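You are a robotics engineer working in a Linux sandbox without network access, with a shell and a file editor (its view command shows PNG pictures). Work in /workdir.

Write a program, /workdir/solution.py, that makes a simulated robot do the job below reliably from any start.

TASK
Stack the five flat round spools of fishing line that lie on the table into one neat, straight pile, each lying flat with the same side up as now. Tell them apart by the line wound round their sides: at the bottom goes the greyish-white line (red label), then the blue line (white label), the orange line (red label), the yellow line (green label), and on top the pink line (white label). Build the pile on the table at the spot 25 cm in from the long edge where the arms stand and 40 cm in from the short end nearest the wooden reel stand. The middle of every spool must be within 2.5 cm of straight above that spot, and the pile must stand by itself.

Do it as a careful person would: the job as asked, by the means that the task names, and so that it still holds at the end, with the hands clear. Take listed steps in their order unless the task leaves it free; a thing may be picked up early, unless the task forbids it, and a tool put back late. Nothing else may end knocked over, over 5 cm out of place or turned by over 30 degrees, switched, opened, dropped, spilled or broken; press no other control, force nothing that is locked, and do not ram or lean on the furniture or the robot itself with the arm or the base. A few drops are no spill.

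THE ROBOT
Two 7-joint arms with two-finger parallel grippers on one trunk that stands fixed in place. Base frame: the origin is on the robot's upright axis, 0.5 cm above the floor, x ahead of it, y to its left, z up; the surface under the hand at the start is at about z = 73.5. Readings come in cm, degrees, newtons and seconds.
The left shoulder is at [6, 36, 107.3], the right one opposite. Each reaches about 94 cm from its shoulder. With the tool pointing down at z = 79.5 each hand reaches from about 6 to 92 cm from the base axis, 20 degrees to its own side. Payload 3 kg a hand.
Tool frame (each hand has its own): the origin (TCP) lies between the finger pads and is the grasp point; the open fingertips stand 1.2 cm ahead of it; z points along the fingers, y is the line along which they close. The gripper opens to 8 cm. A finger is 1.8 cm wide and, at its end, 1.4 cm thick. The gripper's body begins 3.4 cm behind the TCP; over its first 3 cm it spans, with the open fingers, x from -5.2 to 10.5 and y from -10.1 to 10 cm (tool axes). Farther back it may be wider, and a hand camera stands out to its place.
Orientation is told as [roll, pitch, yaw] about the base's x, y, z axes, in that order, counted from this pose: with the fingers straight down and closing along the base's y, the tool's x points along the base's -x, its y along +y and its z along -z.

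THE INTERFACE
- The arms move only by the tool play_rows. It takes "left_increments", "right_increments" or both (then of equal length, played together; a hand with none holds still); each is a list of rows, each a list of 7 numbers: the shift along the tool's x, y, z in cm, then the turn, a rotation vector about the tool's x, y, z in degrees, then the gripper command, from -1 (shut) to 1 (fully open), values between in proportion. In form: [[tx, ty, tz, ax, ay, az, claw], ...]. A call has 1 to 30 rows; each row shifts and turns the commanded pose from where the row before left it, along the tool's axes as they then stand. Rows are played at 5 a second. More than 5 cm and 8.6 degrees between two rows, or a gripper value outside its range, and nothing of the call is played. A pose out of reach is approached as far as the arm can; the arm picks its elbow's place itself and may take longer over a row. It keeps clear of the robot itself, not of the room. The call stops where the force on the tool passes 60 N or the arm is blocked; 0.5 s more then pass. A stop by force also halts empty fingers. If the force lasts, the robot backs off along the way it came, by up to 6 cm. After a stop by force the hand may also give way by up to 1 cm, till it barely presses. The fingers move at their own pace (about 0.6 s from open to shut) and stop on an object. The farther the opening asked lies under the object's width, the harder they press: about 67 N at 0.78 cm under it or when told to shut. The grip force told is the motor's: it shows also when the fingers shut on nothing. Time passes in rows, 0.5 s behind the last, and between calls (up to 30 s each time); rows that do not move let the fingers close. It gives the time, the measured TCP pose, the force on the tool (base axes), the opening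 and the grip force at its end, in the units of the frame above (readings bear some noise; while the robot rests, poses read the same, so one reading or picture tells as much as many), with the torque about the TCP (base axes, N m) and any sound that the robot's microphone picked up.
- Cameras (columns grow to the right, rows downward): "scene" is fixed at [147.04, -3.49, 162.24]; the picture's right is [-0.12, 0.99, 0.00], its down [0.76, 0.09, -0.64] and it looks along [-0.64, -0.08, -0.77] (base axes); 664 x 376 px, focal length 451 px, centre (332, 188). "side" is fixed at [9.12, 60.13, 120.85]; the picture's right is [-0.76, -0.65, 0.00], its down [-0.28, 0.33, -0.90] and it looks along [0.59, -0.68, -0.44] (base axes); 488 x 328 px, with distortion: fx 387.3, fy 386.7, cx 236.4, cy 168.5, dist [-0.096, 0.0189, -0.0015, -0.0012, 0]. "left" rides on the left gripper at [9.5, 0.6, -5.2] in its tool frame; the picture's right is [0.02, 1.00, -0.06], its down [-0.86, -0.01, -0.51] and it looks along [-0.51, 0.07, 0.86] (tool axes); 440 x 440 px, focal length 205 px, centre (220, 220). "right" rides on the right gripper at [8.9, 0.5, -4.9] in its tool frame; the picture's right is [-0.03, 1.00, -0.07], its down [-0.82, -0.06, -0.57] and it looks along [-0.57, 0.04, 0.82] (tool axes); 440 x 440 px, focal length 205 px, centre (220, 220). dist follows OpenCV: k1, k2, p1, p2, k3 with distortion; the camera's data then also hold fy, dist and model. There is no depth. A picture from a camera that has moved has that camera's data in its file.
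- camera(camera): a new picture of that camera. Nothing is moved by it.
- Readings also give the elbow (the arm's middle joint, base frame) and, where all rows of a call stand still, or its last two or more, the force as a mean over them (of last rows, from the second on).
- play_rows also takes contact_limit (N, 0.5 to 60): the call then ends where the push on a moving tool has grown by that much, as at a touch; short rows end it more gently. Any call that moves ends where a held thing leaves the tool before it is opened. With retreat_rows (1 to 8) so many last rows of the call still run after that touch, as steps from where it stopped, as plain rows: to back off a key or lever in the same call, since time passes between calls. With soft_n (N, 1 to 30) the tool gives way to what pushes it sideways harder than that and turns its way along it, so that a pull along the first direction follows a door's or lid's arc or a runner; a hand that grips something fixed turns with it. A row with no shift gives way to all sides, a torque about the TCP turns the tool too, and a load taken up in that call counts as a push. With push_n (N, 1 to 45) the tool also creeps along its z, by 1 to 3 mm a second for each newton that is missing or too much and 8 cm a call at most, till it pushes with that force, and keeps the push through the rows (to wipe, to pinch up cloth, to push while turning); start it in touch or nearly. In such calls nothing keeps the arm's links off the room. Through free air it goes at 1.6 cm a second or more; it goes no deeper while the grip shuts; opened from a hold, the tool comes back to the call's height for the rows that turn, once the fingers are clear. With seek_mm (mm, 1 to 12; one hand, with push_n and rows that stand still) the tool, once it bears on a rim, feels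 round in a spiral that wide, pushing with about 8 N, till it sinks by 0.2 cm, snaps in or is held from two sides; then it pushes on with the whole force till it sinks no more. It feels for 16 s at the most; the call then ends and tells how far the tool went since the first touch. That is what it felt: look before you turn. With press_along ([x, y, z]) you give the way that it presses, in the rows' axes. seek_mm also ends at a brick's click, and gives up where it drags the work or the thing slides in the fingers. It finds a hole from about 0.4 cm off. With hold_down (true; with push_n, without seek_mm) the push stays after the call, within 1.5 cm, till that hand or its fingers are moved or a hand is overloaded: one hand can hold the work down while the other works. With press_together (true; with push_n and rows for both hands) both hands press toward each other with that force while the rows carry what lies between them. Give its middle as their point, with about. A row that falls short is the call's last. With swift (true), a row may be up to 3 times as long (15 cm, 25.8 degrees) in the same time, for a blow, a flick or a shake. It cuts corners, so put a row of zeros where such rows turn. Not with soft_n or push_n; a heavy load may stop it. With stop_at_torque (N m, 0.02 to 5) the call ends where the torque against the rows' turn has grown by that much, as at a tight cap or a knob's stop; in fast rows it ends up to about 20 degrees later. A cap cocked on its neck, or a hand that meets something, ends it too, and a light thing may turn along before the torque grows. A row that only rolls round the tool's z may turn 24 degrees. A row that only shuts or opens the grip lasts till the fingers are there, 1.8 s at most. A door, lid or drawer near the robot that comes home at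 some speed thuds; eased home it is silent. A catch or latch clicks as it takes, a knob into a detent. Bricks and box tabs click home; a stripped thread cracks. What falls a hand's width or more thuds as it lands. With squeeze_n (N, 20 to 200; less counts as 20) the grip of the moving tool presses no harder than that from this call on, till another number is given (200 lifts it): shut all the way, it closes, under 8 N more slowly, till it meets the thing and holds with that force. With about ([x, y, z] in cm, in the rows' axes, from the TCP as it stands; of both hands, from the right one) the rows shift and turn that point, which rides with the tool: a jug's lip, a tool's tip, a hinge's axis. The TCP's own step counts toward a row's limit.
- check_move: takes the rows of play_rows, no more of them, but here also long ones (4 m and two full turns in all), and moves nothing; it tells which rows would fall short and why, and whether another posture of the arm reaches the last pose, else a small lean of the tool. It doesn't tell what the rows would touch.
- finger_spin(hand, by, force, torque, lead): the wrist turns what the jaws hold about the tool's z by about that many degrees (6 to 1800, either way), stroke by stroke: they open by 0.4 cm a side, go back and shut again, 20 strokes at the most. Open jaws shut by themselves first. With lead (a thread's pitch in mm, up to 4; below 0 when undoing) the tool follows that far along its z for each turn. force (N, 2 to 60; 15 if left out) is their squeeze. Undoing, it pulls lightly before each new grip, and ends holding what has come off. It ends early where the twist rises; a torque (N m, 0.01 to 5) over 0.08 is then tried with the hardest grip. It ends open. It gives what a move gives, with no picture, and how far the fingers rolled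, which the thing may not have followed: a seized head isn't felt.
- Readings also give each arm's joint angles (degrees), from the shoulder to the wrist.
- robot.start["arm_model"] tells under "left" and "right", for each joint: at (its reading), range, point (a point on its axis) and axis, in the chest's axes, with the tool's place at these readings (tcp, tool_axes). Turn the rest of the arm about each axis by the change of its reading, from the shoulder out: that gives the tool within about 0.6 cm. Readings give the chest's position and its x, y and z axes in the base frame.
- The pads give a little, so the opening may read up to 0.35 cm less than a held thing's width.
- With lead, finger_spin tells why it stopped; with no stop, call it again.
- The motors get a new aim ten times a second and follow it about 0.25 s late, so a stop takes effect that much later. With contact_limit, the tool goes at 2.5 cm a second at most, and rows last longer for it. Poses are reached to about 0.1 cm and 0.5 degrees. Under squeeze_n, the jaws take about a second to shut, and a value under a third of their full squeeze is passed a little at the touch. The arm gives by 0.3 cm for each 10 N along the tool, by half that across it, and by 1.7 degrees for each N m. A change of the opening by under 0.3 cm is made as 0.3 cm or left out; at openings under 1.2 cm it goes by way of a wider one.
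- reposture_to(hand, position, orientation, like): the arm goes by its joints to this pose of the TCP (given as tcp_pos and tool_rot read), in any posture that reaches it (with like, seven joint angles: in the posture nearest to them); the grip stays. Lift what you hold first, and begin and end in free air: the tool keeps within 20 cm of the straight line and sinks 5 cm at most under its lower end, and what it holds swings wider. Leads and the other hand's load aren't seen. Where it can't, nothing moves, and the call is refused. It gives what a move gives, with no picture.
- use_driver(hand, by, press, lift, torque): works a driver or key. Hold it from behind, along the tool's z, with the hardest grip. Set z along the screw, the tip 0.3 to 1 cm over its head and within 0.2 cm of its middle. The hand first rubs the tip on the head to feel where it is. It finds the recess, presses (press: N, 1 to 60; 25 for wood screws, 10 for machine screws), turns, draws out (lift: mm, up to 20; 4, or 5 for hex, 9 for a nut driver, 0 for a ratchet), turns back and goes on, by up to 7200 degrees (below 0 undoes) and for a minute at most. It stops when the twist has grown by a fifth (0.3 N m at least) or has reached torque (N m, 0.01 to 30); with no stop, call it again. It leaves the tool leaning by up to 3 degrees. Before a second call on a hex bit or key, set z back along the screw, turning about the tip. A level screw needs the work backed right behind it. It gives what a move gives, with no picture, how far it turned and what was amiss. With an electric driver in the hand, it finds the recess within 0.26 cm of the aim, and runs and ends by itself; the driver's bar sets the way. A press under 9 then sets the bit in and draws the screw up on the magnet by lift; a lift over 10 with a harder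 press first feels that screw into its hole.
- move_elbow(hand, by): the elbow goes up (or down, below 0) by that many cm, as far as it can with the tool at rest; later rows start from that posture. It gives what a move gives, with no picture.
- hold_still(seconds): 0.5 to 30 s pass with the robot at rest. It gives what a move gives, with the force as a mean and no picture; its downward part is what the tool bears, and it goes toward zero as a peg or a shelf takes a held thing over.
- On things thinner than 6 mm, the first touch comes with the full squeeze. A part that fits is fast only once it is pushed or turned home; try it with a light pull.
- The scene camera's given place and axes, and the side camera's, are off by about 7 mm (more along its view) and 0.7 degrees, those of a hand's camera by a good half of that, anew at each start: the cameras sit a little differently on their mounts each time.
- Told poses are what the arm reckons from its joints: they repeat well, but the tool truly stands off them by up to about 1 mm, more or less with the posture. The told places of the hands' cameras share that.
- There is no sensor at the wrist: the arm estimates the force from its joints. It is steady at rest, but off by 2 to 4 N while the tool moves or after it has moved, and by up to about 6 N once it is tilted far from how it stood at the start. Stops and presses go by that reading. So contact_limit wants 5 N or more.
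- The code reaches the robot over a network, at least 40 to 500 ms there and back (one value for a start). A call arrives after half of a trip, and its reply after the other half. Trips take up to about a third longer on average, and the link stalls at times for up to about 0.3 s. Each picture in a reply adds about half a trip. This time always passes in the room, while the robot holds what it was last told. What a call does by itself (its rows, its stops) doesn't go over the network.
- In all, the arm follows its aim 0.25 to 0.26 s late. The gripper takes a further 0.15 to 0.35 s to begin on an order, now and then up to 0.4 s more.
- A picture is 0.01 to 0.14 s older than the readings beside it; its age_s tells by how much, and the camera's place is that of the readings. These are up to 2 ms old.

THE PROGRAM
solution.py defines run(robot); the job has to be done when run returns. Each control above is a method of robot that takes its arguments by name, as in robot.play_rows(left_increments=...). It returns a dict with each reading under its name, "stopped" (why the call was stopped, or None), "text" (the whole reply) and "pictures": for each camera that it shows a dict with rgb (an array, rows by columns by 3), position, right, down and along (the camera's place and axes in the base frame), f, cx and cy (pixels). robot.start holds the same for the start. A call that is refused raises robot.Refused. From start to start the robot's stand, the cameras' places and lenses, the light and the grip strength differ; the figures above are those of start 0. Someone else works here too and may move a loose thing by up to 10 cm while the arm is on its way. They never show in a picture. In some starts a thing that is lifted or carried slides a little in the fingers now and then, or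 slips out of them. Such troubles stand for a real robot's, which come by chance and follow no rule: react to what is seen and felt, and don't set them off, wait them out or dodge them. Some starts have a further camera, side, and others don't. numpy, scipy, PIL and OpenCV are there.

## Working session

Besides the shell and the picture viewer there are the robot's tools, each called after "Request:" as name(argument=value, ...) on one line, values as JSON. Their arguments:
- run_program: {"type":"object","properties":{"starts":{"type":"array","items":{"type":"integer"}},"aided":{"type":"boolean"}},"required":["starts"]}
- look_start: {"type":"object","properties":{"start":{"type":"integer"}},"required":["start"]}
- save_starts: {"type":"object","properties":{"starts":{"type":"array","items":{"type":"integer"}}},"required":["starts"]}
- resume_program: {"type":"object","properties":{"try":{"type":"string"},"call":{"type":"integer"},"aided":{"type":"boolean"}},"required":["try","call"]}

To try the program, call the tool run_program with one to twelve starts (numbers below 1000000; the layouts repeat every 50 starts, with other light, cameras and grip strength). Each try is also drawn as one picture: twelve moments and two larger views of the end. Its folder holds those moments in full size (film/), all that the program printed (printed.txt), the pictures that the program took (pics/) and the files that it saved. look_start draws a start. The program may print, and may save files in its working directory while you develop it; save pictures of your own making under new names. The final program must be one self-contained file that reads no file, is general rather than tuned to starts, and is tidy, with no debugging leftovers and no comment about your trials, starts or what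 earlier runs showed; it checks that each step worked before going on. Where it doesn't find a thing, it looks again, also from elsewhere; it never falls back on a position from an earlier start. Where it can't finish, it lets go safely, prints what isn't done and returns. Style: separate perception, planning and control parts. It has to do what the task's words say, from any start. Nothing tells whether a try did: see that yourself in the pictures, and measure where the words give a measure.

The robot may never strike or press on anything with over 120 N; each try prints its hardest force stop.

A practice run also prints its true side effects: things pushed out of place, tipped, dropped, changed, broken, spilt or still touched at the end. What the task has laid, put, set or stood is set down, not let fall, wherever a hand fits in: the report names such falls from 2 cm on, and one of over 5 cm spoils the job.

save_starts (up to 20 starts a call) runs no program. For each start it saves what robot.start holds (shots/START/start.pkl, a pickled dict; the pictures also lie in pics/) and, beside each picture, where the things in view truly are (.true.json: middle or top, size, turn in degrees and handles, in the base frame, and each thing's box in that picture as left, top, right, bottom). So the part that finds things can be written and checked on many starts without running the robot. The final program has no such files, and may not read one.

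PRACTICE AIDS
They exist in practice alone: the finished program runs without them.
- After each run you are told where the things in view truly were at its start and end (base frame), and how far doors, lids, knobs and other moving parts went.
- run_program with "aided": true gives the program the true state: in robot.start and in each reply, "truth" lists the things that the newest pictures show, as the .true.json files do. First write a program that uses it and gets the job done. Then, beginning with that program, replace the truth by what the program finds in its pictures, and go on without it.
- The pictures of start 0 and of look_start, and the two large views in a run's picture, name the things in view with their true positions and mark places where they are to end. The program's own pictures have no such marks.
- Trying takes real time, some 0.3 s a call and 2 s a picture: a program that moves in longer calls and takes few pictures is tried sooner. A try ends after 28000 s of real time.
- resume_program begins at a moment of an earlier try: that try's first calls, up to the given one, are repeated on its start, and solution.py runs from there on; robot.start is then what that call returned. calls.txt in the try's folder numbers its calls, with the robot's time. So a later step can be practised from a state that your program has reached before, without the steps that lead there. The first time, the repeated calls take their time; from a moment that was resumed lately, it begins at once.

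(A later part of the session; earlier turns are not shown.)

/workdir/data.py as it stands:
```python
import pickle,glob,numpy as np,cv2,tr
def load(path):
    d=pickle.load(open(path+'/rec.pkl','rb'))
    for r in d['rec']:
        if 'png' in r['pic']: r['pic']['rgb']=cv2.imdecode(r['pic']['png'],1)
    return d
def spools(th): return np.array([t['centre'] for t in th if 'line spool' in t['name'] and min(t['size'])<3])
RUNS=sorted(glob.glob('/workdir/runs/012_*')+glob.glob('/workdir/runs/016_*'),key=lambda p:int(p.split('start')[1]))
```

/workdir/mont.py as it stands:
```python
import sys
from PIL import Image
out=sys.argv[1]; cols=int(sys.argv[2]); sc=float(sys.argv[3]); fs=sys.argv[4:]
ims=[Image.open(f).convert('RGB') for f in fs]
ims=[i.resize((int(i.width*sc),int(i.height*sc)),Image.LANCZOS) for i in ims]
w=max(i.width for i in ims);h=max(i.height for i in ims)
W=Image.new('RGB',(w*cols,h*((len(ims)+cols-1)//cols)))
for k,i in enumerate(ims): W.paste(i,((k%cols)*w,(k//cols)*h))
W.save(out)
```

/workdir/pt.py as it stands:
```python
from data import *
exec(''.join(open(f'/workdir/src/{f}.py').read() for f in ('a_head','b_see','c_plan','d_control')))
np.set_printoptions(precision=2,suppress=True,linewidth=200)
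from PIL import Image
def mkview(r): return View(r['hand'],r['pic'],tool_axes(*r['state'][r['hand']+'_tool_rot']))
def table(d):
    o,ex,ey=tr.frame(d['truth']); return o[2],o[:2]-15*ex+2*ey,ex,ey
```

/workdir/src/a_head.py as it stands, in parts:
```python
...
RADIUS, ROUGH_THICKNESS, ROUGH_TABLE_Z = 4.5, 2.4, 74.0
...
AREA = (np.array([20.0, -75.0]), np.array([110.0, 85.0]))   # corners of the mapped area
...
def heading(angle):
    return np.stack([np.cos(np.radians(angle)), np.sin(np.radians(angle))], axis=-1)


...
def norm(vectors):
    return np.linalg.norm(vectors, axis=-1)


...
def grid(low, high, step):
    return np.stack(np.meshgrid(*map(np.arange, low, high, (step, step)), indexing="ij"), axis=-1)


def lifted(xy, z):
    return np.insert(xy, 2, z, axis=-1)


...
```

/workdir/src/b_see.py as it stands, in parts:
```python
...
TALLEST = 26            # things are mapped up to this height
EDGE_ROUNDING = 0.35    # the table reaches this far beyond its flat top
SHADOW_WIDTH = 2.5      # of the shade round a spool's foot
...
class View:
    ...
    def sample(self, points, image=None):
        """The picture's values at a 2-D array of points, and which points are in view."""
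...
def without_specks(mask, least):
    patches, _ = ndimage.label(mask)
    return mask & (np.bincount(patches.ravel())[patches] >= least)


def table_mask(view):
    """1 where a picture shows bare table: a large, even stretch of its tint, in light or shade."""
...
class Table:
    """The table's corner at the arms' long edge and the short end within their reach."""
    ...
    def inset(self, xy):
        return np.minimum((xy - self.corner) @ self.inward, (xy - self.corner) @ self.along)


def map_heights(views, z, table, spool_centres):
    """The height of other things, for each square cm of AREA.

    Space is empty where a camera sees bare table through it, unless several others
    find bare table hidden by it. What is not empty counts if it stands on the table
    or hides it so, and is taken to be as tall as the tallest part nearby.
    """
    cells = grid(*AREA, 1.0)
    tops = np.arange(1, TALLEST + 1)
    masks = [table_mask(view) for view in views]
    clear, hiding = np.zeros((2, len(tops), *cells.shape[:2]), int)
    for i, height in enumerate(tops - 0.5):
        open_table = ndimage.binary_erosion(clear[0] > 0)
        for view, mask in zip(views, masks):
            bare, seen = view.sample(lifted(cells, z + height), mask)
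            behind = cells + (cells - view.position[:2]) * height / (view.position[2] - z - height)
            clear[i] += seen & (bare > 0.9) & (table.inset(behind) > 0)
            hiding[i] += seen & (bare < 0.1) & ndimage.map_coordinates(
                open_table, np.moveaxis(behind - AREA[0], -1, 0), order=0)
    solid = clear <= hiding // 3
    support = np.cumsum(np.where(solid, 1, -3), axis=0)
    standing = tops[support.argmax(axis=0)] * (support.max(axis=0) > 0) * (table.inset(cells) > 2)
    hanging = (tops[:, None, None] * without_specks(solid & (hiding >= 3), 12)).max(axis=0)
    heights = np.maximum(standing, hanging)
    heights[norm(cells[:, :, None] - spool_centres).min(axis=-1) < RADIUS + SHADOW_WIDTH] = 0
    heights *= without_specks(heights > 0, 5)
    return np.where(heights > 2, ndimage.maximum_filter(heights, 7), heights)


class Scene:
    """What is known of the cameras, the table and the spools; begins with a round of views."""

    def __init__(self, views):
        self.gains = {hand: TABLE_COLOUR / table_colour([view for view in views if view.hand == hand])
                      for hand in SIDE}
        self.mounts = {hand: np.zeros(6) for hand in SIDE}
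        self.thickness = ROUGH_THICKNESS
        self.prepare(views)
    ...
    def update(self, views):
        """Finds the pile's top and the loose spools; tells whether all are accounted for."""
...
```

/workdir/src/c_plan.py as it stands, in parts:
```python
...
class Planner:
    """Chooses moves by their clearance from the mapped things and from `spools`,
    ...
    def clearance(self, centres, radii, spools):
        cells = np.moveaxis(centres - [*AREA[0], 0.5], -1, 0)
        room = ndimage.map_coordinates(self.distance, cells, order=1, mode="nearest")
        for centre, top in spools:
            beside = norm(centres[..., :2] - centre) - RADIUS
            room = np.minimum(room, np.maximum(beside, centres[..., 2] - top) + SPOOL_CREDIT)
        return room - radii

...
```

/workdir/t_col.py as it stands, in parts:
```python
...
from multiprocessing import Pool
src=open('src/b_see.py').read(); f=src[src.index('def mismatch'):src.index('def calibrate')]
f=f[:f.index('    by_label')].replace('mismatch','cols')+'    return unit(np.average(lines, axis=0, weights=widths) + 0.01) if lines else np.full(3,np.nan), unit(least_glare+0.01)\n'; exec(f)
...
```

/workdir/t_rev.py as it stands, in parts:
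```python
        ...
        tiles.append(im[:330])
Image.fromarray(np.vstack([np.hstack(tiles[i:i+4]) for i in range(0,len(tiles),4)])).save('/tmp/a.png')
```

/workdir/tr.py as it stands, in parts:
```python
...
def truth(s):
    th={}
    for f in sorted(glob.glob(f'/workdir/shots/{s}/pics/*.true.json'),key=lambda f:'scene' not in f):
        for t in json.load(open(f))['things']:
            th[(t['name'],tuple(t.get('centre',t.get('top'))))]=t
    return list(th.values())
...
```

View /workdir/runs/025_start122/film/11_579s.png

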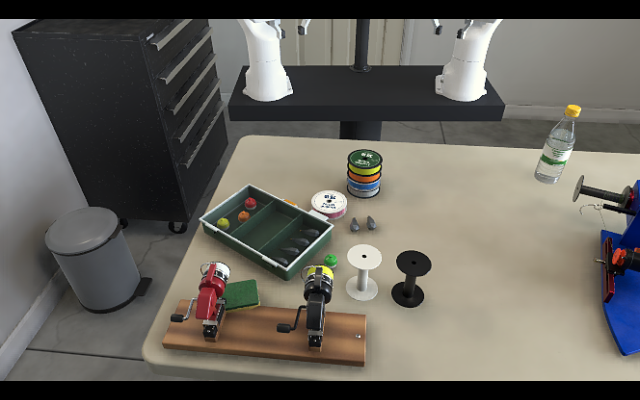

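```bash
cd /workdir && cat > t122.py <<'E'
from pt import *
d=load('/workdir/runs/025_start122')
R=d['rec']; print(len(R),[ (i,r['tag']) for i,r in enumerate(R) if i==0 or R[i-1]['tag']!=r['tag']])
V=[mkview(r) for r in R[:12]]
sc=Scene(V); sc.update(V); H0=map_heights(V,sc.table_z,sc.table,sc.centres)
idx=[i for i,r in enumerate(R) if r['tag']=='survey' or r['tag'].startswith('survey')]
print(idx)
V=[mkview(R[i]) for i in idx[12:24]]
sc.levels=np.array([0,1,2,3,0]); sc.centres[:4]=sc.table.goal
print(sc.update(V),sc.centres)
H=map_heights(V,sc.table_z,sc.table,sc.centres)
pickle.dump((sc.table.__dict__,H0,H,sc.centres,sc.levels),open('/tmp/s122.pkl','wb'))
for h in (H0,H):
  print('    ',*['%2d'%abs(y) for y in range(-45,-5)])
  for x in range(58,98): print('%3d '%x,*['%2d'%v if v else ' .' for v in h[x-20,-45+75:-5+75]])
for t in tr.truth(22): print(t['name'],np.round(t.get('centre',t.get('top')),1),t.get('size'),t.get('yaw'))
E
python3 t122.py
```

```text
99 [(0, 'survey'), (12, 'feel_heights'), (13, 'review'), (15, 'slide0'), (16, 'review'), (18, 'carry0'), (20, 'review'), (22, 'slide1'), (23, 'review'), (25, 'carry1'), (27, 'review'), (29, 'slide2'), (30, 'review'), (32, 'carry2'), (34, 'review'), (36, 'carry3'), (38, 'review'), (40, 'slide4'), (41, 'review'), (43, 'survey'), (55, 'review'), (57, 'survey'), (69, 'review'), (71, 'survey'), (83, 'review'), (85, 'survey'), (97, 'review')]
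[0, 1, 2, 3, 4, 5, 6, 7, 8, 9, 10, 11, 43, 44, 45, 46, 47, 48, 49, 50, 51, 52, 53, 54, 57, 58, 59, 60, 61, 62, 63, 64, 65, 66, 67, 68, 71, 72, 73, 74, 75, 76, 77, 78, 79, 80, 81, 82, 85, 86, 87, 88, 89, 90, 91, 92, 93, 94, 95, 96]
True [[ 63.74  -4.16]
 [ 63.74  -4.16]
 [ 63.74  -4.16]
 [ 63.94  -4.16]
 [ 72.4  -13.4 ]]
     45 44 43 42 41 40 39 38 37 36 35 34 33 32 31 30 29 28 27 26 25 24 23 22 21 20 19 18 17 16 15 14 13 12 11 10  9  8  7  6
 58   .  .  .  .  .  .  .  .  .  .  .  .  .  .  .  .  .  .  .  .  .  .  .  .  .  .  .  .  .  .  .  .  .  .  .  .  .  .  .  .
 59   .  .  .  .  .  .  .  .  .  .  .  .  .  .  .  .  .  .  .  .  .  .  .  .  .  .  .  .  .  .  .  .  .  .  .  .  .  .  .  .
 60   .  .  .  .  .  .  .  .  .  .  .  .  .  .  .  .  .  .  .  .  .  .  .  .  .  .  .  .  .  .  .  .  .  .  .  .  .  .  .  .
 61   .  .  .  .  .  .  .  .  .  .  .  .  .  .  .  .  .  .  .  .  .  .  .  .  .  .  .  .  .  .  .  .  .  .  .  .  .  .  .  .
 62   .  .  .  .  .  .  .  .  .  .  .  .  .  .  .  .  .  .  .  .  .  .  .  .  .  .  .  .  .  .  .  .  .  .  .  .  .  .  .  .
 63   .  .  .  .  .  .  .  .  .  .  .  .  .  .  .  .  .  .  .  .  .  .  .  .  .  .  .  .  .  .  .  .  .  .  .  .  .  .  .  .
 64   .  .  .  .  .  .  .  .  .  .  .  .  .  .  .  .  .  .  .  .  .  .  .  .  .  .  .  .  .  .  .  .  .  .  .  .  .  .  .  .
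 65   .  .  .  .  .  .  .  .  .  .  .  .  .  .  .  .  .  .  .  .  .  .  .  .  .  .  .  .  .  .  .  .  .  .  .  .  .  .  .  .
 66   .  .  .  .  .  .  .  .  .  .  .  .  .  .  .  .  .  .  .  .  .  .  .  .  .  .  .  .  .  .  .  .  .  .  .  .  .  .  .  .
 67   .  .  .  .  .  .  .  .  .  .  .  .  .  .  .  .  .  .  .  .  .  .  .  .  .  .  .  .  .  .  .  .  .  .  .  .  .  .  .  .
 68   .  .  .  .  .  .  .  .  .  1  2 11  .  .  .  .  .  .  .  .  .  .  .  .  .  .  .  .  .  .  .  .  .  .  .  .  .  .  .  .
 69   .  .  .  .  .  .  .  .  . 12 12 15 15 15  1  .  .  .  .  .  .  .  .  .  .  .  .  .  .  .  .  .  .  .  .  .  .  .  .  .
 70   .  .  .  .  .  .  .  .  . 13 14 16 18 19 19 19  .  .  .  .  .  .  .  .  .  .  .  .  .  .  .  .  .  .  .  .  .  .  .  .
 71   .  .  .  .  .  .  .  .  1 26 26 25 18 19 19 19  .  .  .  .  .  .  .  .  .  .  .  .  .  .  .  .  .  .  .  .  .  .  .  .
 72   .  .  .  .  .  .  .  . 26 26 26 26 18 19 19 19 19 19  .  .  .  .  .  .  .  .  .  .  .  .  .  .  .  .  .  .  .  .  .  .
 73   .  .  .  .  .  .  . 26 26 26 26 26 26 26 26 19 19 19 19 19  .  .  .  .  .  .  .  .  .  .  .  .  .  .  .  .  .  .  .  .
 74   .  .  .  .  .  . 26 26 26 26 26 26 26 26 26 26 20 20 19 19 17 16 14  .  .  .  .  .  .  .  .  .  .  .  .  .  .  .  .  .
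 75   .  .  .  .  .  . 26 26 26 26 26 26 26 26 26 26 26 21 19 19 17 17 16 15  .  .  .  .  .  .  .  .  .  .  .  .  .  .  .  .
 76   .  .  .  .  . 26 26 26 26 26 26 26 26 26 26 26 26 26 26 26 26 26 26 26 25  .  .  .  .  .  .  .  .  .  .  .  .  .  .  .
 77   .  .  .  . 26 26 26 26 26 26 26 26 26 26 26 26 26 26 26 26 26 26 26 26 25 22  2  .  .  .  .  .  .  .  .  .  .  1  2  4
 78   .  .  .  . 26 26 26 26 26 26 26 26 26 26 26 26 26 26 26 26 26 26 26 26 25 22 21  2  .  .  .  .  .  .  .  .  .  1  2  4
 79   .  . 26 26 26 26 26 26 26 26 26 26 26 26 26 26 26 26 26 26 26 26 26 26 25 22 21 21 21 20  .  .  .  .  .  .  .  2  4  4
 80   .  . 26 26 26 26 26 26 26 26 26 26 26 26 26 26 26 26 26 26 26 26 26 26 25 22 21 21 21 20 18  .  .  .  .  .  .  2  4  4
 81   .  . 26 26 26 26 26 26 26 26 26 26 26 26 26 26 26 26 26 26 26 26 26 26 25 22 21 21 21 20 18  9  .  .  .  .  1  2  4  2
 82   .  . 22 26 26 26 26 26 26 26 26 26 26 26 26 26 26 26 26 26 26 26 26 26 25 22 21 21 21 20 18  9  .  .  .  .  .  2  2  .
 83   .  .  . 21 26 26 26 26 26 26 26 26 26 26 26 26 26 26 26 26 25 24 22 21 20 20 20 20 19 19 18  9  8  .  .  .  .  .  .  .
 84   .  .  .  . 20 26 26 26 26 26 26 26 26 26 26 26 26 26 26 26 25 24 22 21 19 17 16 14 12 10  9  9  8  7  .  .  .  .  .  .
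 85   .  .  .  . 17 26 26 26 26 26 26 26 26 26 26 26 26 26 26 26 26 26 26 26 26 26 26 15 12 10  9  9  8  .  .  .  .  .  .  .
 86   .  .  .  .  .  . 26 26 26 26 26 26 26 26 26 26 26 24 24 26 26 26 26 26 26 26 26 26 12 10  9  8  1  .  .  .  .  .  .  .
 87   .  .  .  .  .  .  1 26 26 26 26 26 26 26 26 26 26 24 24 26 26 26 26 26 26 26 26 26 12 10  9  8  .  .  .  .  .  .  .  .
 88   .  .  .  .  .  .  .  .  . 26 26 26 26 26 26 26 26 26 26 26 26 26 26 26 26 26 26 26 12 10  9  .  .  .  .  .  .  .  .  .
 89   .  .  .  .  .  .  .  .  .  1 26 26 26 26 26 26 26 26 26 26 26 26 26 26 26 26 26 26 12 10  .  .  .  .  .  .  .  .  .  .
 90   .  .  .  .  .  .  .  .  .  .  .  2 25 25 26 26 26 26 26 26 26 26 26 26 26 26 26 26 11 10  9  1  7  2  .  .  .  .  .  .
 91   .  .  .  .  .  .  .  .  .  .  .  .  1 23 26 26 26 26 26 26 26 26 26 26 26 26 26 26 10  9  9  8  7  6  .  .  .  .  .  .
 92   .  .  .  .  .  .  . 26 26  .  .  .  . 26 26 26 26 26 26 26 26 26 26 26 26 26 26 26  8  8  8  7  7  6  1  .  .  .  .  .
 93  26 26  .  .  . 26 26 26 26  .  .  .  .  .  .  1 26 26 26 26 26 26 26 26 26 26 26 26 26  2  2  2  6  2  .  .  .  .  .  .
 94  26 26 26 26 26 26 26 26 26 26  .  .  .  .  .  .  1 26 26 26 26 26 26 26 26 26 26 26  1  1  .  .  .  .  .  .  .  .  .  .
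 95  26 26 26 26 26 26 26 26 26 26 26 26 26 26  .  .  .  . 26 26 26 26 26 26 26 26 26  2  .  .  .  .  .  .  .  .  .  2 26 26
 96  26 26 26 26 26 26 26 26 26 26 26 26 26 26 26  .  .  .  .  1 26 26 26 26 26 26  2  .  .  .  .  .  .  .  .  .  1  2 26 26
 97  26 26 26 26 26 26 26 26 26 26 26 26 26 26 26 26  .  .  .  .  .  1 26 26 26 26  .  .  .  .  .  .  . 26  .  1  2 26 26 26
     45 44 43 42 41 40 39 38 37 36 35 34 33 32 31 30 29 28 27 26 25 24 23 22 21 20 19 18 17 16 15 14 13 12 11 10  9  8  7  6
 58   .  .  .  .  .  .  .  .  .  .  .  .  .  .  .  .  .  .  .  .  .  .  .  .  .  .  .  .  .  .  .  .  .  .  .  .  .  .  .  .
 59   .  .  .  .  .  .  .  .  .  .  .  .  .  .  .  .  .  .  .  .  .  .  .  .  .  .  .  .  .  .  .  .  .  .  .  .  .  .  .  .
 60   .  .  .  .  .  .  .  .  .  .  .  .  .  .  .  .  .  .  .  .  .  .  .  .  .  .  .  .  .  .  .  .  .  .  .  .  .  .  .  .
 61   .  .  .  .  .  .  .  .  .  .  .  .  .  .  .  .  .  .  .  .  .  .  .  .  .  .  .  .  .  .  .  .  .  .  .  .  .  .  .  .
 62   .  .  .  .  .  .  .  .  .  .  .  .  .  .  .  .  .  .  .  .  .  .  .  .  .  .  .  .  .  .  .  .  .  .  .  .  .  .  .  .
 63   .  .  .  .  .  .  .  .  .  .  .  .  .  .  .  .  .  .  .  .  .  .  .  .  .  .  .  .  .  .  .  .  .  .  .  .  .  .  .  .
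 64   .  .  .  .  .  .  .  .  .  .  .  .  .  .  .  .  .  .  .  .  .  .  .  .  .  .  .  .  .  .  .  .  .  .  .  .  .  .  .  .
 65   .  .  .  .  .  .  .  .  .  .  .  .  .  .  .  .  .  .  .  .  .  .  .  .  .  .  .  .  .  .  .  .  .  .  .  .  .  .  .  .
 66   .  .  .  .  .  .  .  .  .  .  .  .  .  .  .  .  .  .  .  .  .  .  .  .  .  .  .  .  .  .  .  .  .  .  .  .  .  .  .  .
 67   .  .  .  .  .  .  .  .  .  .  .  .  .  .  .  .  .  .  .  .  .  .  .  .  .  .  .  .  .  .  .  .  .  .  .  .  .  .  .  .
 68   .  .  .  .  .  .  .  .  .  . 12 12  .  .  .  .  .  .  .  .  .  .  .  .  .  .  .  .  .  .  .  .  .  .  .  .  .  .  .  .
 69   .  .  .  .  .  .  .  .  . 14 14 14 14 14  1  .  .  .  .  .  .  .  .  .  .  .  .  .  .  .  .  .  .  .  .  .  .  .  .  .
 70   .  .  .  .  .  .  .  .  . 16 16 16 16 16 16 16  .  .  .  .  .  .  .  .  .  .  .  .  .  .  .  .  .  .  .  .  .  .  .  .
 71   .  .  .  .  .  .  .  2 15 17 19 22 24 25 25 25 25  .  .  .  .  .  .  .  .  .  .  .  .  .  .  .  .  .  .  .  .  .  .  .
 72   .  .  .  .  .  .  1 25 17 19 19 23 25 26 26 26 26 26  2  .  .  .  .  .  .  .  .  .  .  .  .  .  .  .  .  .  .  .  .  .
 73   .  .  .  .  .  .  . 25 24 23 20 25 26 26 26 26 26 26 26 26  .  .  .  .  .  .  .  .  .  .  .  .  .  .  .  .  .  .  .  .
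 74   .  .  .  .  .  2 26 26 26 26 26 26 26 26 26 26 26 26 26 26 26 25  .  .  .  .  .  .  .  .  .  .  .  .  .  .  .  .  .  .
 75   .  .  .  . 26 26 26 26 26 26 26 26 26 26 26 26 26 26 26 26 26 25 24 23  .  .  .  .  .  .  .  .  .  .  .  .  .  .  .  .
 76   .  .  . 26 26 26 26 26 26 26 26 26 26 26 26 26 26 26 26 26 26 25 24 23 22  .  .  .  .  .  .  .  .  .  .  .  .  .  1  .
 77   .  .  . 26 26 26 26 26 26 26 26 26 26 26 26 26 26 26 26 26 26 25 24 23 22  .  .  .  .  .  .  .  .  .  .  .  .  .  1  .
 78   .  . 26 26 26 26 26 26 26 26 26 26 26 26 26 26 26 26 26 26 26 25 24 23 22 21  .  .  .  .  .  .  .  .  .  .  .  1  2  .
 79   .  . 26 26 26 26 26 26 26 26 26 26 26 26 26 26 26 26 26 26 26 25 24 23 22 21 21 20 19 17  .  .  .  .  .  .  .  1  6  .
 80   .  . 26 26 26 26 26 26 26 26 26 26 26 26 26 26 26 26 26 26 26 25 24 23 21 21 21 20 19 17 14  .  .  .  .  .  .  2  6  6
 81   .  . 26 26 26 26 26 26 26 26 26 26 26 26 26 26 26 26 25 25 24 23 23 23 21 20 20 20 19 17 14  .  .  .  .  .  1  6  6  2
 82   .  . 26 26 26 26 26 26 26 26 26 26 26 26 26 26 26 26 26 26 26 26 26 19 19 19 18 17 17 17 14 13  1  .  .  .  .  2  2  .
 83   .  .  1 26 26 26 26 26 26 26 26 26 26 26 26 26 26 26 26 26 26 26 26 26 26 26 16 15 14 14 14 12 11  .  .  .  .  .  .  .
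 84   .  .  .  1 26 26 26 26 26 26 26 26 26 26 26 26 26 26 26 26 26 26 26 26 26 26 26 26 13 12 11 10  9  8  .  .  .  .  .  .
 85   .  .  .  .  2 26 26 26 26 26 26 26 26 26 26 26 26 26 26 26 26 26 26 26 26 26 26 26 26 26 11 10  9  .  .  .  .  .  .  .
 86   .  .  .  .  .  . 26 26 26 26 26 26 26 26 26 26 26 26 26 26 26 26 26 26 26 26 26 26 26 26 26 26 26 26  .  .  .  .  .  .
 87   .  .  .  .  .  .  . 26 26 26 26 26 26 26 26 26 26 26 26 26 26 26 26 26 26 26 26 26 26 26 26 26 26  2  .  .  .  .  .  .
 88   .  .  .  .  .  .  .  . 26 26 26 26 26 26 26 26 26 26 26 26 26 26 26 26 26 26 26 26 26 26 26 26 26  1  .  .  .  .  .  .
 89   .  .  .  .  .  .  .  .  .  . 26 26 26 26 26 26 26 26 26 26 26 26 26 26 26 26 26 26 26 26 26 26  2  1  .  .  .  .  .  .
 90   .  .  .  .  .  .  .  .  .  .  . 26 26 26 26 26 26 26 26 26 26 26 26 26 26 26 26 26 26 26 26 26  2  1  .  .  .  .  .  .
 91   .  .  .  .  .  .  .  .  .  .  .  .  2 26 26 26 26 26 26 26 26 26 26 26 26 26 26 26 26 26 26 26 26 26 26  .  .  .  .  .
 92   . 26 26  . 26 26 26 26  .  .  .  .  .  2 26 26 26 26 26 26 26 26 26 26 26 26 26 26 26 26 26 26 26 26 26  .  .  .  .  .
 93  26 26 26 26 26 26 26 26 26  .  .  .  .  .  1 26 26 26 26 26 26 26 26 26 26 26 26 26 26 26 26  2 26 26 26  .  .  .  .  .
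 94  26 26 26 26 26 26 26 26 26 26  .  .  .  .  .  .  2 26 26 26 26 26 26 26 26 26 26 26 26 26 26  . 26 26 26  .  .  .  . 26
 95  26 26 26 26 26 26 26 26 26 26 26 26 26 26  .  .  .  2 26 26 26 26 26 26 26 26 26 26 26 26 26 26 26 26 26  .  . 26 26 26
 96  26 26 26 26 26 26 26 26 26 26 26 26 26 26 26 26 26 26  . 26 26 26 26 26 26 26 26 26 26 26 26 26 26 26 26  . 26 26 26 26
 97  26 26 26 26 26 26 26 26 26 26 26 26 26 26 26 26 26 26 26 26 26 26 26 26 26 26 26 26 26 26 26 26 26 26 26 26 26 26 26 26
mono line spool [60.8 10.7 75.1] [9.0, 9.0, 2.4] -94.0
right table end [78.7 -7.7 74. ] [68.0, 72.0] -95.0
mono line spool [62.2 24.8 75.1] [9.0, 9.0, 2.4] -89.0
mono line spool [72.5 15.9 75.1] [9.0, 9.0, 2.4] -112.0
braid line spool [ 52.8 -21.5  75.1] [9.0, 9.0, 2.4] -100.0
mono line spool [ 66.7 -21.4  75.1] [9.0, 9.0, 2.4] -97.0
lid [59.2 46.7 94.9] [3.2, 3.2, 1.3] 66.0
tackle box latch [ 75.2 -22.7  77.1] None None
fishing float [ 72.8 -33.1  75.9] [3.0, 3.0, 3.1] -126.0
tackle box lid [ 82.6 -27.8  78.3] None None
water bottle [59.2 46.7 84.6] [6.4, 6.4, 21.3] 66.0
fishing float [ 78.  -34.   75.9] [3.0, 3.0, 3.1] -126.0
tackle box [ 82.5 -28.   75.9] [26.5, 17.9, 3.9] -126.0
small sinker [ 82.5 -18.   75. ] [1.7, 5.4, 1.9] -30.0
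small sinker [ 85.5 -20.2  75. ] [1.7, 5.4, 1.9] -35.0
fishing float [ 80.5 -38.6  75.9] [3.0, 3.0, 3.1] -126.0
```

```bash
cd /workdir && ls runs/025_start122/pics | head -8; ls runs; ls shots/3 shots/3/pics; cat shots/3/pics/*scene*.json | head -40; cat tr.py; cat t_cover.py t_false.py
```

```text
000_left.json
000_left.png
000_right.json
000_right.png
000_scene.json
000_scene.png
000_side.json
000_side.png
004_start0
005_start0
006_start1
006_start2
006_start3
006_start4
007_start0
007_start1
007_start11
007_start16
007_start2
007_start21
007_start31
007_start45
007_start5
007_start6
007_start7
007_start8
008_start6
008_start8
009_start8
010_start1
010_start12
010_start13
010_start14
010_start5
010_start7
011_start21
011_start6
011_start8
012_start0
012_start3
013_start0
014_start0
015_start0
016_start12
016_start13
016_start16
016_start21
016_start24
016_start27
016_start39
016_start46
016_start8
016_start9
017_start21
018_start8
019_start0
020_start53
020_start59
020_start60
020_start62
020_start76
020_start77
021_start126
021_start127
021_start58
021_start63
021_start66
021_start71
021_start74
021_start96
022_start58
023_start58
024_start74
025_start115
025_start117
025_start118
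025_start119
025_start120
025_start122
025_start123
025_start124
025_start125
025_start128
shots/3:
pics
start.pkl

shots/3/pics:
000_left.json
000_left.png
000_left.true.json
000_right.json
000_right.png
000_right.true.json
000_scene.json
000_scene.png
000_scene.true.json
000_side.json
000_side.png
000_side.true.json
{"position": [125.24, -46.49, 170.05], "right": [0.5471, 0.8371, 0.0], "down": [0.7137, -0.4664, -0.5226], "along": [-0.4374, 0.2859, -0.8526], "f": 298.9, "cx": 332.0, "cy": 188.0, "age_s": 0.078}{"time_s": 0.0, "things": [{"name": "mono line spool", "centre": [60.6, 4.4, 75.3], "size": [9.0, 9.0, 2.4], "yaw": -103.0, "tilt": 0, "foot_top_z": [74.1, 76.5], "box": [340, 132, 362, 152]}, {"name": "right table end", "top": [79.7, -13.6, 74.1], "size": [68.0, 72.0], "yaw": -94.0}, {"name": "mono line spool", "centre": [60.5, 18.7, 75.3], "size": [9.0, 9.0, 2.4], "yaw": -77.0, "tilt": 0, "foot_top_z": [74.1, 76.5], "box": [367, 119, 389, 138]}, {"name": "mono line spool", "centre": [72.7, 9.6, 75.3], "size": [9.0, 9.0, 2.4], "yaw": -109.0, "tilt": 0, "foot_top_z": [74.1, 76.5], "box": [367, 145, 390, 166]}, {"name": "braid line spool", "centre": [53.5, -27.1, 75.3], "size": [9.0, 9.0, 2.4], "yaw": -105.0, "tilt": 0, "foot_top_z": [74.1, 76.5], "box": [264, 153, 288, 174]}, {"name": "mono line spool", "centre": [69.3, -28.0, 75.3], "size": [9.0, 9.0, 2.4], "yaw": -95.0, "tilt": 0, "foot_top_z": [74.1, 76.5], "box": [281, 181, 305, 205]}, {"name": "lid", "centre": [49.8, 29.6, 95.1], "size": [3.2, 3.2, 1.3], "yaw": -2.0, "tilt": 0, "foot_top_z": [94.5, 95.8]}, {"name": "water bottle", "centre": [49.8, 29.6, 84.8], "size": [6.4, 6.4, 21.3], "yaw": -2.0, "tilt": 0, "foot_top_z": [74.1, 95.4], "box": [375, 81, 394, 110]}, {"name": "take-up spool", "centre": [76.2, 44.0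, 82.5], "size": [6.7, 6.7, 9.7], "yaw": -24.0, "tilt": 90, "foot_top_z": [79.2, 85.9], "box": [437, 105, 468, 124]}, {"name": "lid", "centre": [86.1, 0.3, 89.1], "size": [6.4, 6.4, 4.4], "yaw": -168.0, "tilt": 0, "foot_top_z": [86.8, 91.3], "box": [376, 158, 397, 180]}, {"name": "line guide", "centre": [85.3, 46.7, 84.3], "handles": [[81.2, 37.5, 82.2]], "moves": "slides", "axis": [0.41, 0.91, 0.0], "now": 0.0, "shut_open": [-5.0, 3.6], "box": [448, 121, 475, 132]}, {"name": "tackle box latch", "centre": [78.1, -33.0, 77.2], "handles": [[77.8, -33.0, 75.9]], "moves": "turns", "axis": [0.07, 1.0, 0.0], "pivot": [78.5, -33.1, 78.2], "now": -0.0, "shut_open": [0.0, 80.0]}, {"name": "penetrating oil can", "centre": [86.1, 0.3, 82.0], "size": [6.4, 6.4, 15.8], "yaw": -168.0, "tilt": 0, "foot_top_z": [74.1, 89.9], "box": [372, 173, 394, 199]}, {"name": "small sinker", "centre": [81.6, -25.5, 75.2], "size": [1.6, 5.0, 1.9], "yaw": 3.0, "tilt": 32, "foot_top_z": [73.5, 76.9], "box": [312, 209, 322, 219]}, {"name": "shoe lock screw", "centre": [93.2, 37.8, 77.9], "handles": [[93.0, 37.4, 77.9]], "moves": "turns", "axis": [-0.41, -0.91, 0.0], "pivot": [93.7, 38.9, 77.9], "now": 0.0, "shut_open": [0.0, 180.0]}, {"name": "big sinker", "centre": [80.1, -13.1, 75.0], "size": [1.9, 5.8, 2.5], "yaw": -98.0, "tilt": 35, "foot_top_z": [72.9, 77.1], "box": [338, 191, 348, 202]}]}import json,glob,pickle,numpy as np
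def truth(s):
    th={}
    for f in sorted(glob.glob(f'/workdir/shots/{s}/pics/*.true.json'),key=lambda f:'scene' not in f):
        for t in json.load(open(f))['things']:
            th[(t['name'],tuple(t.get('centre',t.get('top'))))]=t
    return list(th.values())
def start(s): return pickle.load(open(f'/workdir/shots/{s}/start.pkl','rb'))
def frame(th):
    tb=[t for t in th if t['name']=='right table end'][0]
    a=np.radians(tb['yaw']+90); ex=np.array([np.cos(a),np.sin(a)]); ey=np.array([-ex[1],ex[0]])
    return np.array(tb['top']),ex,ey
from pt import *
import pt,sys
from multiprocessing import Pool
runs=[p for a in sys.argv[1:] for p in sorted(glob.glob('/workdir/runs/'+a))] or RUNS
def cover(pl,t):
    r=t['size'][0]/2; h=t['size'][2]; c=np.array(t['centre'][:2])
    prof=[(r,z) for z in np.arange(1,h*(0.62 if 'bottle' in t['name'] else 1))]+[(1.5 if 'bottle' in t['name'] else r,h)]
    pts=np.array([lifted(c+rr*heading(np.arange(0,360,30)),z) for rr,z in prof])
    return pl.clearance(pts,0,[]).max()
def one(p):
    d=load(p); s=int(p.split('start')[1]); d['truth']=tr.truth(s%50); V=[mkview(r) for r in d['rec'] if r['tag']=='survey'][:12]
    sc=Scene(V); sc.update(V); tb=sc.table; H=map_heights(V,sc.table_z,tb,sc.centres); pl=Planner(tb,H)
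    zt,goal,ex,ey=table(d)
    T=[t for t in d['truth'] if ('bottle' in t['name'] or 'oil can' in t['name']) and t['centre'][0]<105 and t['centre'][1]<75]
    g=grid(*AREA,1.); zone=(tb.inset(g)>0)&((g-tb.corner)@tb.inward<33)&((g-tb.corner)@tb.along<80)
    for t in T: zone&=norm(g-t['centre'][:2])>6
    return '%4d '%s+' '.join('%s%4.1f'%(t['name'][-6],cover(pl,t)) for t in T).ljust(11)+' g%3d'%(H[zone]>0).sum()+' goal '+str(np.array([ex,ey])@(tb.goal-goal))
print(' |'.join(Pool(2).map(one,runs)))
from pt import *
import sys,itertools
from multiprocessing import Pool
runs=[p for a in sys.argv[1:] for p in sorted(glob.glob('/workdir/runs/'+a))]
def one(p):
    d=load(p); s=int(p.split('start')[1]); V=[mkview(r) for r in d['rec'][:12]]
    sc=Scene(V); sc.update(V); z=sc.table_z+2.4
    G=[g for g in find_spools(V,z,AREA,1.2,2) if sc.table.inset(centre_of(g))>0]
    T=[min(G,key=lambda g:norm(centre_of(g)-c)) for c in sc.centres]; C=np.array([mismatch(g,z) for g in T])
    costs=sorted(C[range(5),q].sum() for q in itertools.permutations(range(5)))
    return '%d n%d own%.2f mg%.2f '%(s,min(map(len,T)),C.diagonal().max(),costs[1]-costs[0])+' '.join('F%d:%.2f'%(len(g),mismatch(g,z).min()) for g in G if not any(g is t for t in T))
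print(' | '.join(Pool(2).map(one,runs)))
```

```bash
cd /workdir && python3 -c "
import json,glob,numpy as np
for s in range(0,60):
    j=json.load(open(f'shots/{s}/pics/000_scene.json')); print(s,np.round(j['position']).astype(int),int(j['f']),'D' if 'dist' in j else '',end=' | ')
j=json.load(open('runs/025_start122/pics/000_scene.json'));print(j)
"; python3 mont.py /tmp/m.png 3 0.7 runs/025_start1{22,15,17,18,19,20}/pics/000_scene.png
```

```text
0 [147  -3 162] 451  | 1 [108 -80 138] 369  | 2 [109  74 155] 516  | 3 [125 -46 170] 298  | 4 [137  28 164] 494  | 5 [ 89 -94 142] 432  | 6 [122  33 166] 516  | 7 [154  43 140] 516  | 8 [148 -24 153] 333  | 9 [169 -82 160] 486  | 10 [133 -63 141] 342  | 11 [153  -6 152] 469  | 12 [125  39 167] 516  | 13 [157  12 148] 516  | 14 [ 45 -84 137] 516  | 15 [127 -49 165] 302  | 16 [153 -22 144] 375  | 17 [151 -81 167] 467  | 18 [ 17 -77 142] 516  | 19 [137 -54 148] 325  | 20 [159 -23 142] 353  | 21 [ 92 -81 158] 361  | 22 [157  21 139] 516  | 23 [ 96 -83 157] 355  | 24 [146 -63 188] 418  | 25 [111 -37 170] 302  | 26 [161   5 142] 433  | 27 [136 -16 174] 409  | 28 [148  -4 163] 467  | 29 [ 93 -78 152] 402  | 30 [156  -9 150] 413  | 31 [ 98 -78 163] 310  | 32 [ 135 -104  156] 507  | 33 [154  -1 153] 427  | 34 [144 -59 140] 345  | 35 [123 -74 140] 360  | 36 [125 -56 160] 309  | 37 [119 -39 165] 307  | 38 [152 -23 153] 343  | 39 [106 -94 148] 344  | 40 [150 -11 163] 440  | 41 [132  49 160] 516  | 42 [122 -74 149] 326  | 43 [133 -64 151] 327  | 44 [139 -60 141] 349  | 45 [ 92  63 167] 516  | 46 [124 -44 168] 300  | 47 [119 -75 138] 369  | 48 [132  21 171] 516  | 49 [144 -23 160] 329  | 50 [140  42 152] 516  | 51 [ 92  84 142] 516  | 52 [133 -94 168] 495  | 53 [104 -76 162] 309  | 54 [137 -31 158] 312  | 55 [111 -90 141] 369  | 56 [150 -13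 150] 427  | 57 [172 -29 182] 451  | 58 [152 -11 153] 345  | 59 [113 -62 169] 294  | {'position': [156.51, -13.91, 146.51], 'right': [-0.0109, 0.9999, 0.0], 'down': [0.6346, 0.0069, -0.7728], 'along': [-0.7728, -0.0084, -0.6346], 'f': 447.9, 'cx': 332.0, 'cy': 188.0, 'age_s': 0.134}
```

View /tmp/m.png

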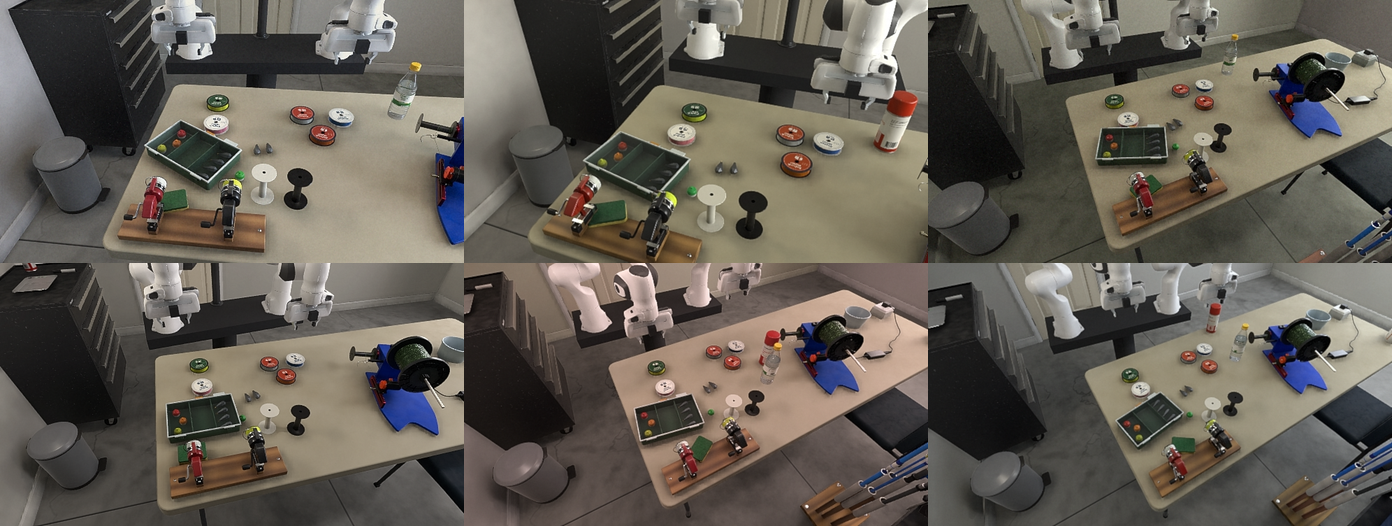

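```bash
cd /workdir && cp -r src src_025 && python3 - <<'E'
import re
s=open('src/b_see.py').read()
old=s[s.index('def map_heights'):s.index('class Scene')]
new='''def map_heights(views, z, table, spool_centres):
    """Two maps of the other things, by square cm of AREA: how tall they may be, and are seen to be.

    Space is empty where a camera sees bare table through it, unless several others
    find bare table hidden by it. What is not empty may be a thing if it stands on the
    table, and is seen to be one if it hides the table so.
    """
    cells = grid(*AREA, 1.0)
    tops = np.arange(1, TALLEST + 1)
    masks = [table_mask(view) for view in views]
    clear, hiding = np.zeros((2, len(tops), *cells.shape[:2]), int)
    for i, height in enumerate(tops - 0.5):
        open_table = ndimage.binary_erosion(clear[0] > 0)
        for view, mask in zip(views, masks):
            bare, seen = view.sample(lifted(cells, z + height), mask)
            behind = cells + (cells - view.position[:2]) * height / (view.position[2] - z - height)
            clear[i] += seen & (bare > 0.9) & (table.inset(behind) > 0)
            hiding[i] += seen & (bare < 0.1) & ndimage.map_coordinates(
                open_table, np.moveaxis(behind - AREA[0], -1, 0), order=0)
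    solid = clear <= hiding // 3
    support = np.cumsum(np.where(solid, 1, -3), axis=0)
    standing = tops[support.argmax(axis=0)] * (support.max(axis=0) > 0) * (table.inset(cells) > 2)
    evident = (tops[:, None, None] * without_specks(solid & (hiding >= 3), 12)).max(axis=0)
    off_spools = norm(cells[:, :, None] - spool_centres).min(axis=-1) > RADIUS + SHADOW_WIDTH
    return [levelled(np.maximum(np.minimum(standing, most), evident) * off_spools)
            for most in (TALLEST, TALLEST_UNSEEN)]


def levelled(heights):
    """Takes each thing to be as tall as its tallest part nearby."""
    heights = heights * without_specks(heights > 0, 5)
    return np.where(heights > 2, ndimage.maximum_filter(heights, 7), heights)


'''
s=s.replace(old,new).replace("EDGE_ROUNDING = 0.35","TALLEST_UNSEEN = 5      # anything taller shows against the table\nEDGE_ROUNDING = 0.35")
open('src/b_see.py','w').write(s)
E
cat > mkmaps.py <<'E'
from pt import *
from multiprocessing import Pool
runs=[p for a in ('012_*','016_*','020_*','021_*','025_*') for p in sorted(glob.glob('/workdir/runs/'+a))]
def one(p):
    d=load(p); s=int(p.split('start')[1]); V=[mkview(r) for r in d['rec'] if r['tag'].startswith('survey')][:12]
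    sc=Scene(V); sc.update(V); M=map_heights(V,sc.table_z,sc.table,sc.centres)
    return s,dict(table=sc.table.__dict__,maps=M,centres=sc.centres)
pickle.dump(dict(Pool(2).map(one,runs)),open('maps.pkl','wb'))
E
time python3 mkmaps.py; cat > showmaps.py <<'E'
from pt import *
import sys
D=pickle.load(open('maps.pkl','rb')); k=int(sys.argv[1]); tiles=[]
def cover(pl,t):
    r=t['size'][0]/2; h=t['size'][2]; c=np.array(t['centre'][:2])
    prof=[(r,z) for z in np.arange(1,h*(0.62 if 'bottle' in t['name'] else 1))]+[(1.5 if 'bottle' in t['name'] else r,h)]
    return pl.clearance(np.array([lifted(c+rr*heading(np.arange(0,360,30)),z) for rr,z in prof]),0,[]).max()
for s,d in D.items():
    H=d['maps'][k]; tb=Table.__new__(Table); tb.__dict__=d['table']; pl=Planner(tb,H)
    T=[t for t in tr.truth(s%50) if ('bottle' in t['name'] or 'oil can' in t['name']) and t['centre'][0]<105 and t['centre'][1]<75]
    print(s,*['%s(%d,%d)%4.1f'%(t['name'][-6],*t['centre'][:2],cover(pl,t)) for t in T],end=' | ')
    im=cv2.applyColorMap(np.uint8(np.clip(H/26*255,0,255)),cv2.COLORMAP_TURBO)[...,::-1].copy(); im[H==0]=255; im[tb.inset(grid(*AREA,1.))<0]=200
    im=cv2.resize(im,None,fx=2,fy=2,interpolation=cv2.INTER_NEAREST); px=lambda c:tuple(int(v) for v in ((np.array(c[:2])-AREA[0]+.5)*2)[::-1])
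    for c in d['centres']: cv2.circle(im,px(c),9,(0,0,0),1)
    for t in T: cv2.circle(im,px(t['centre']),7,(255,0,255),1)
    im=im[24:].copy(); cv2.putText(im,str(s),(5,20),0,0.6,(0,0,0)); tiles.append(im)
tiles=tiles[-24:]
Image.fromarray(np.vstack([np.hstack(tiles[i:i+4]) for i in range(0,len(tiles),4)])).save('/tmp/a.png')
E
python3 showmaps.py 1
```

```text
0 i(94,19) 2.8 | 3 b(49,29) 1.5 i(86,0)-0.2 | 12 b(39,47) 6.5 i(69,47) 1.6 | 13 b(53,33)-0.2 i(87,30) 1.3 | 16 i(42,49) 3.1 b(79,25) 0.0 | 21 b(79,23) 0.0 | 24 i(44,-37) 2.7 b(86,21) 6.6 | 27 b(58,40) 0.3 i(64,-47) 1.6 | 39 i(95,20) 9.8 | 46 i(48,40) 2.0 | 8 i(67,44)-0.2 | 9 b(52,-42) 6.4 i(78,32)-0.1 | 53 b(49,29) 1.5 i(86,0)-0.3 | 59 b(52,-42) 5.4 i(78,32)-0.2 | 60 b(56,-29) 2.3 | 62 b(39,47) 5.5 i(69,47) 1.2 | 76 b(53,-30) 2.4 | 77 b(58,40) 0.3 i(64,-47) 1.6 | 126 b(53,-30) 2.3 | 127 b(58,40) 0.3 i(64,-47) 2.3 | 58 i(67,44) 0.3 | 63 b(53,33)-0.3 i(87,30) 0.2 | 66 i(42,49) 7.0 b(79,25) 0.0 | 71 b(79,23) 0.0 | 74 i(44,-37) 2.7 b(86,21) 7.4 | 96 i(48,40) 2.4 | 115 i(53,38)-0.3 | 117 b(48,47) 1.3 | 118 | 119 i(79,40)11.7 | 120 b(71,46) 7.4 i(42,48) 8.1 | 122 b(59,46)-0.3 | 123 | 124 i(44,-37) 3.2 b(86,21)-0.1 | 125 b(82,38) 5.3 | 128 | 
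real	1m16.572s
user	2m13.460s
sys	0m3.407s
```

View /tmp/a.png

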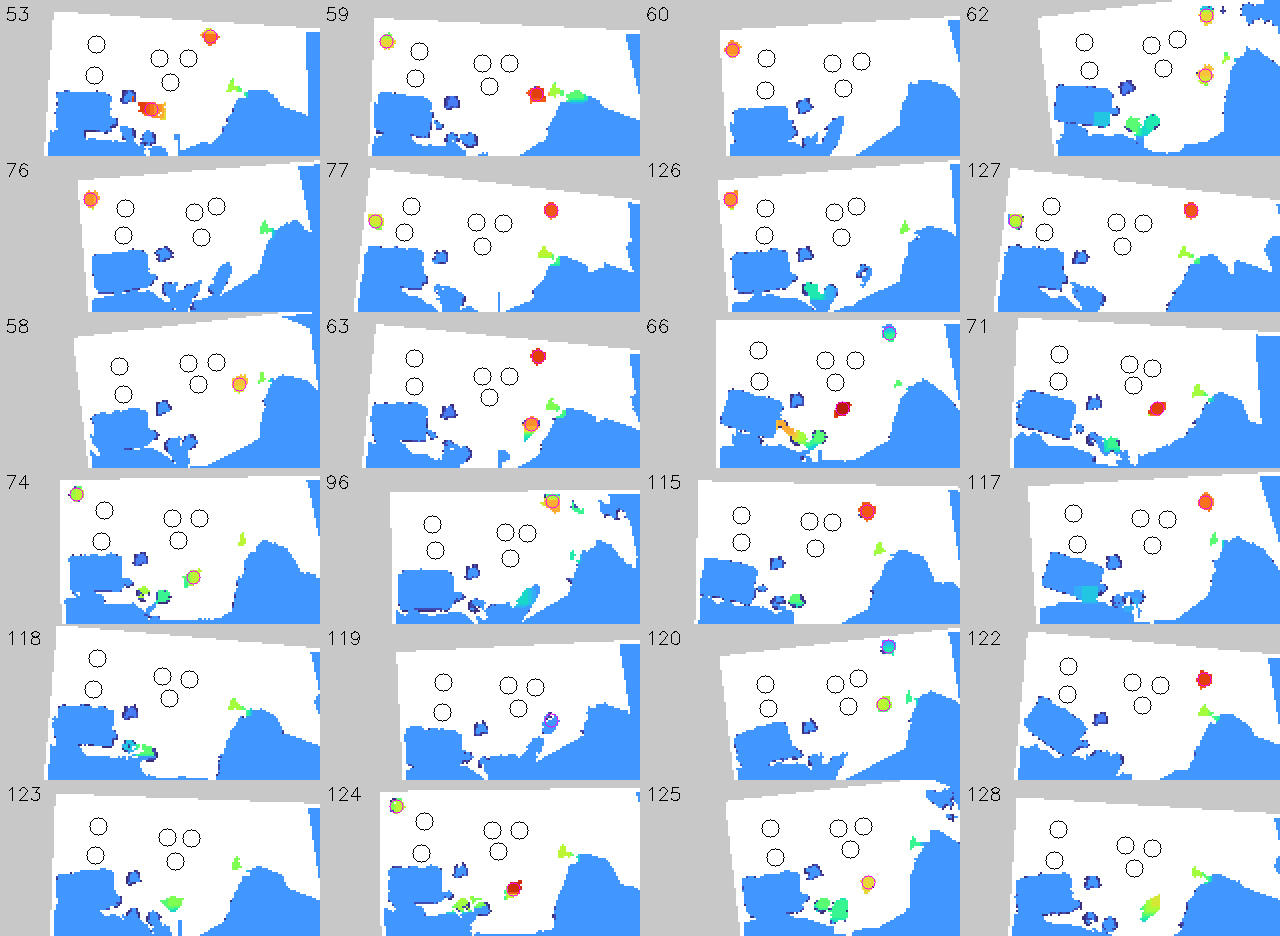

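```bash
cd /workdir && python3 - <<'E'
s=open('src/b_see.py').read()
old=s[s.index('def map_heights'):s.index('    cells = grid(*AREA, 1.0)\n    tops')]
new='''def map_heights(views, z, table, spool_centres):
    """The height of other things for each square cm of AREA: at worst, and as is likely.

    Space is empty where a camera sees bare table through it, unless several others
    find bare table hidden by it. What is not empty counts if it stands on the table
    or hides it so. Little can be seen through over a broad thing, which is likely
    to be low wherever it does not hide the table.
    """
'''
s=s.replace(old,new)
old=s[s.index('    off_spools ='):s.index('def levelled')]
new='''    broad = ndimage.binary_dilation(ndimage.distance_transform_edt(standing) > 7, iterations=16)
    likely = np.where(broad, np.minimum(standing, LOW), standing)
    off_spools = norm(cells[:, :, None] - spool_centres).min(axis=-1) > RADIUS + SHADOW_WIDTH
    return [levelled(np.maximum(heights, evident) * off_spools) for heights in (standing, likely)]


'''
s=s.replace(old,new).replace("TALLEST_UNSEEN = 5      # anything taller shows against the table","LOW = 5                 # the rim of anything taller shows against the table")
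open('src/b_see.py','w').write(s)
E
python3 mkmaps.py; python3 showmaps.py 1
```

```text
0 i(94,19) 0.0 | 3 b(49,29)-0.2 i(86,0)-0.2 | 12 b(39,47)-0.3 i(69,47)-0.5 | 13 b(53,33)-0.2 i(87,30)-0.1 | 16 i(42,49)-0.1 b(79,25) 0.0 | 21 b(79,23) 0.0 | 24 i(44,-37)-0.1 b(86,21) 0.1 | 27 b(58,40)-0.1 i(64,-47) 0.2 | 39 i(95,20)-0.3 | 46 i(48,40) 0.1 | 8 i(67,44)-0.2 | 9 b(52,-42) 0.0 i(78,32)-0.1 | 53 b(49,29)-0.2 i(86,0)-0.3 | 59 b(52,-42)-0.1 i(78,32)-0.2 | 60 b(56,-29)-0.2 | 62 b(39,47)-0.2 i(69,47)-0.0 | 76 b(53,-30)-0.2 | 77 b(58,40)-0.1 i(64,-47)-0.1 | 126 b(53,-30)-0.2 | 127 b(58,40)-0.1 i(64,-47)-0.2 | 58 i(67,44)-0.2 | 63 b(53,33)-0.3 i(87,30) 0.2 | 66 i(42,49)-0.1 b(79,25) 0.0 | 71 b(79,23) 0.0 | 74 i(44,-37)-0.1 b(86,21) 0.1 | 96 i(48,40)-0.1 | 115 i(53,38)-0.3 | 117 b(48,47)-0.1 | 118 | 119 i(79,40) 1.4 | 120 b(71,46)-0.2 i(42,48) 0.0 | 122 b(59,46)-0.3 | 123 | 124 i(44,-37) 0.3 b(86,21)-0.3 | 125 b(82,38) 0.0 | 128 | 
```

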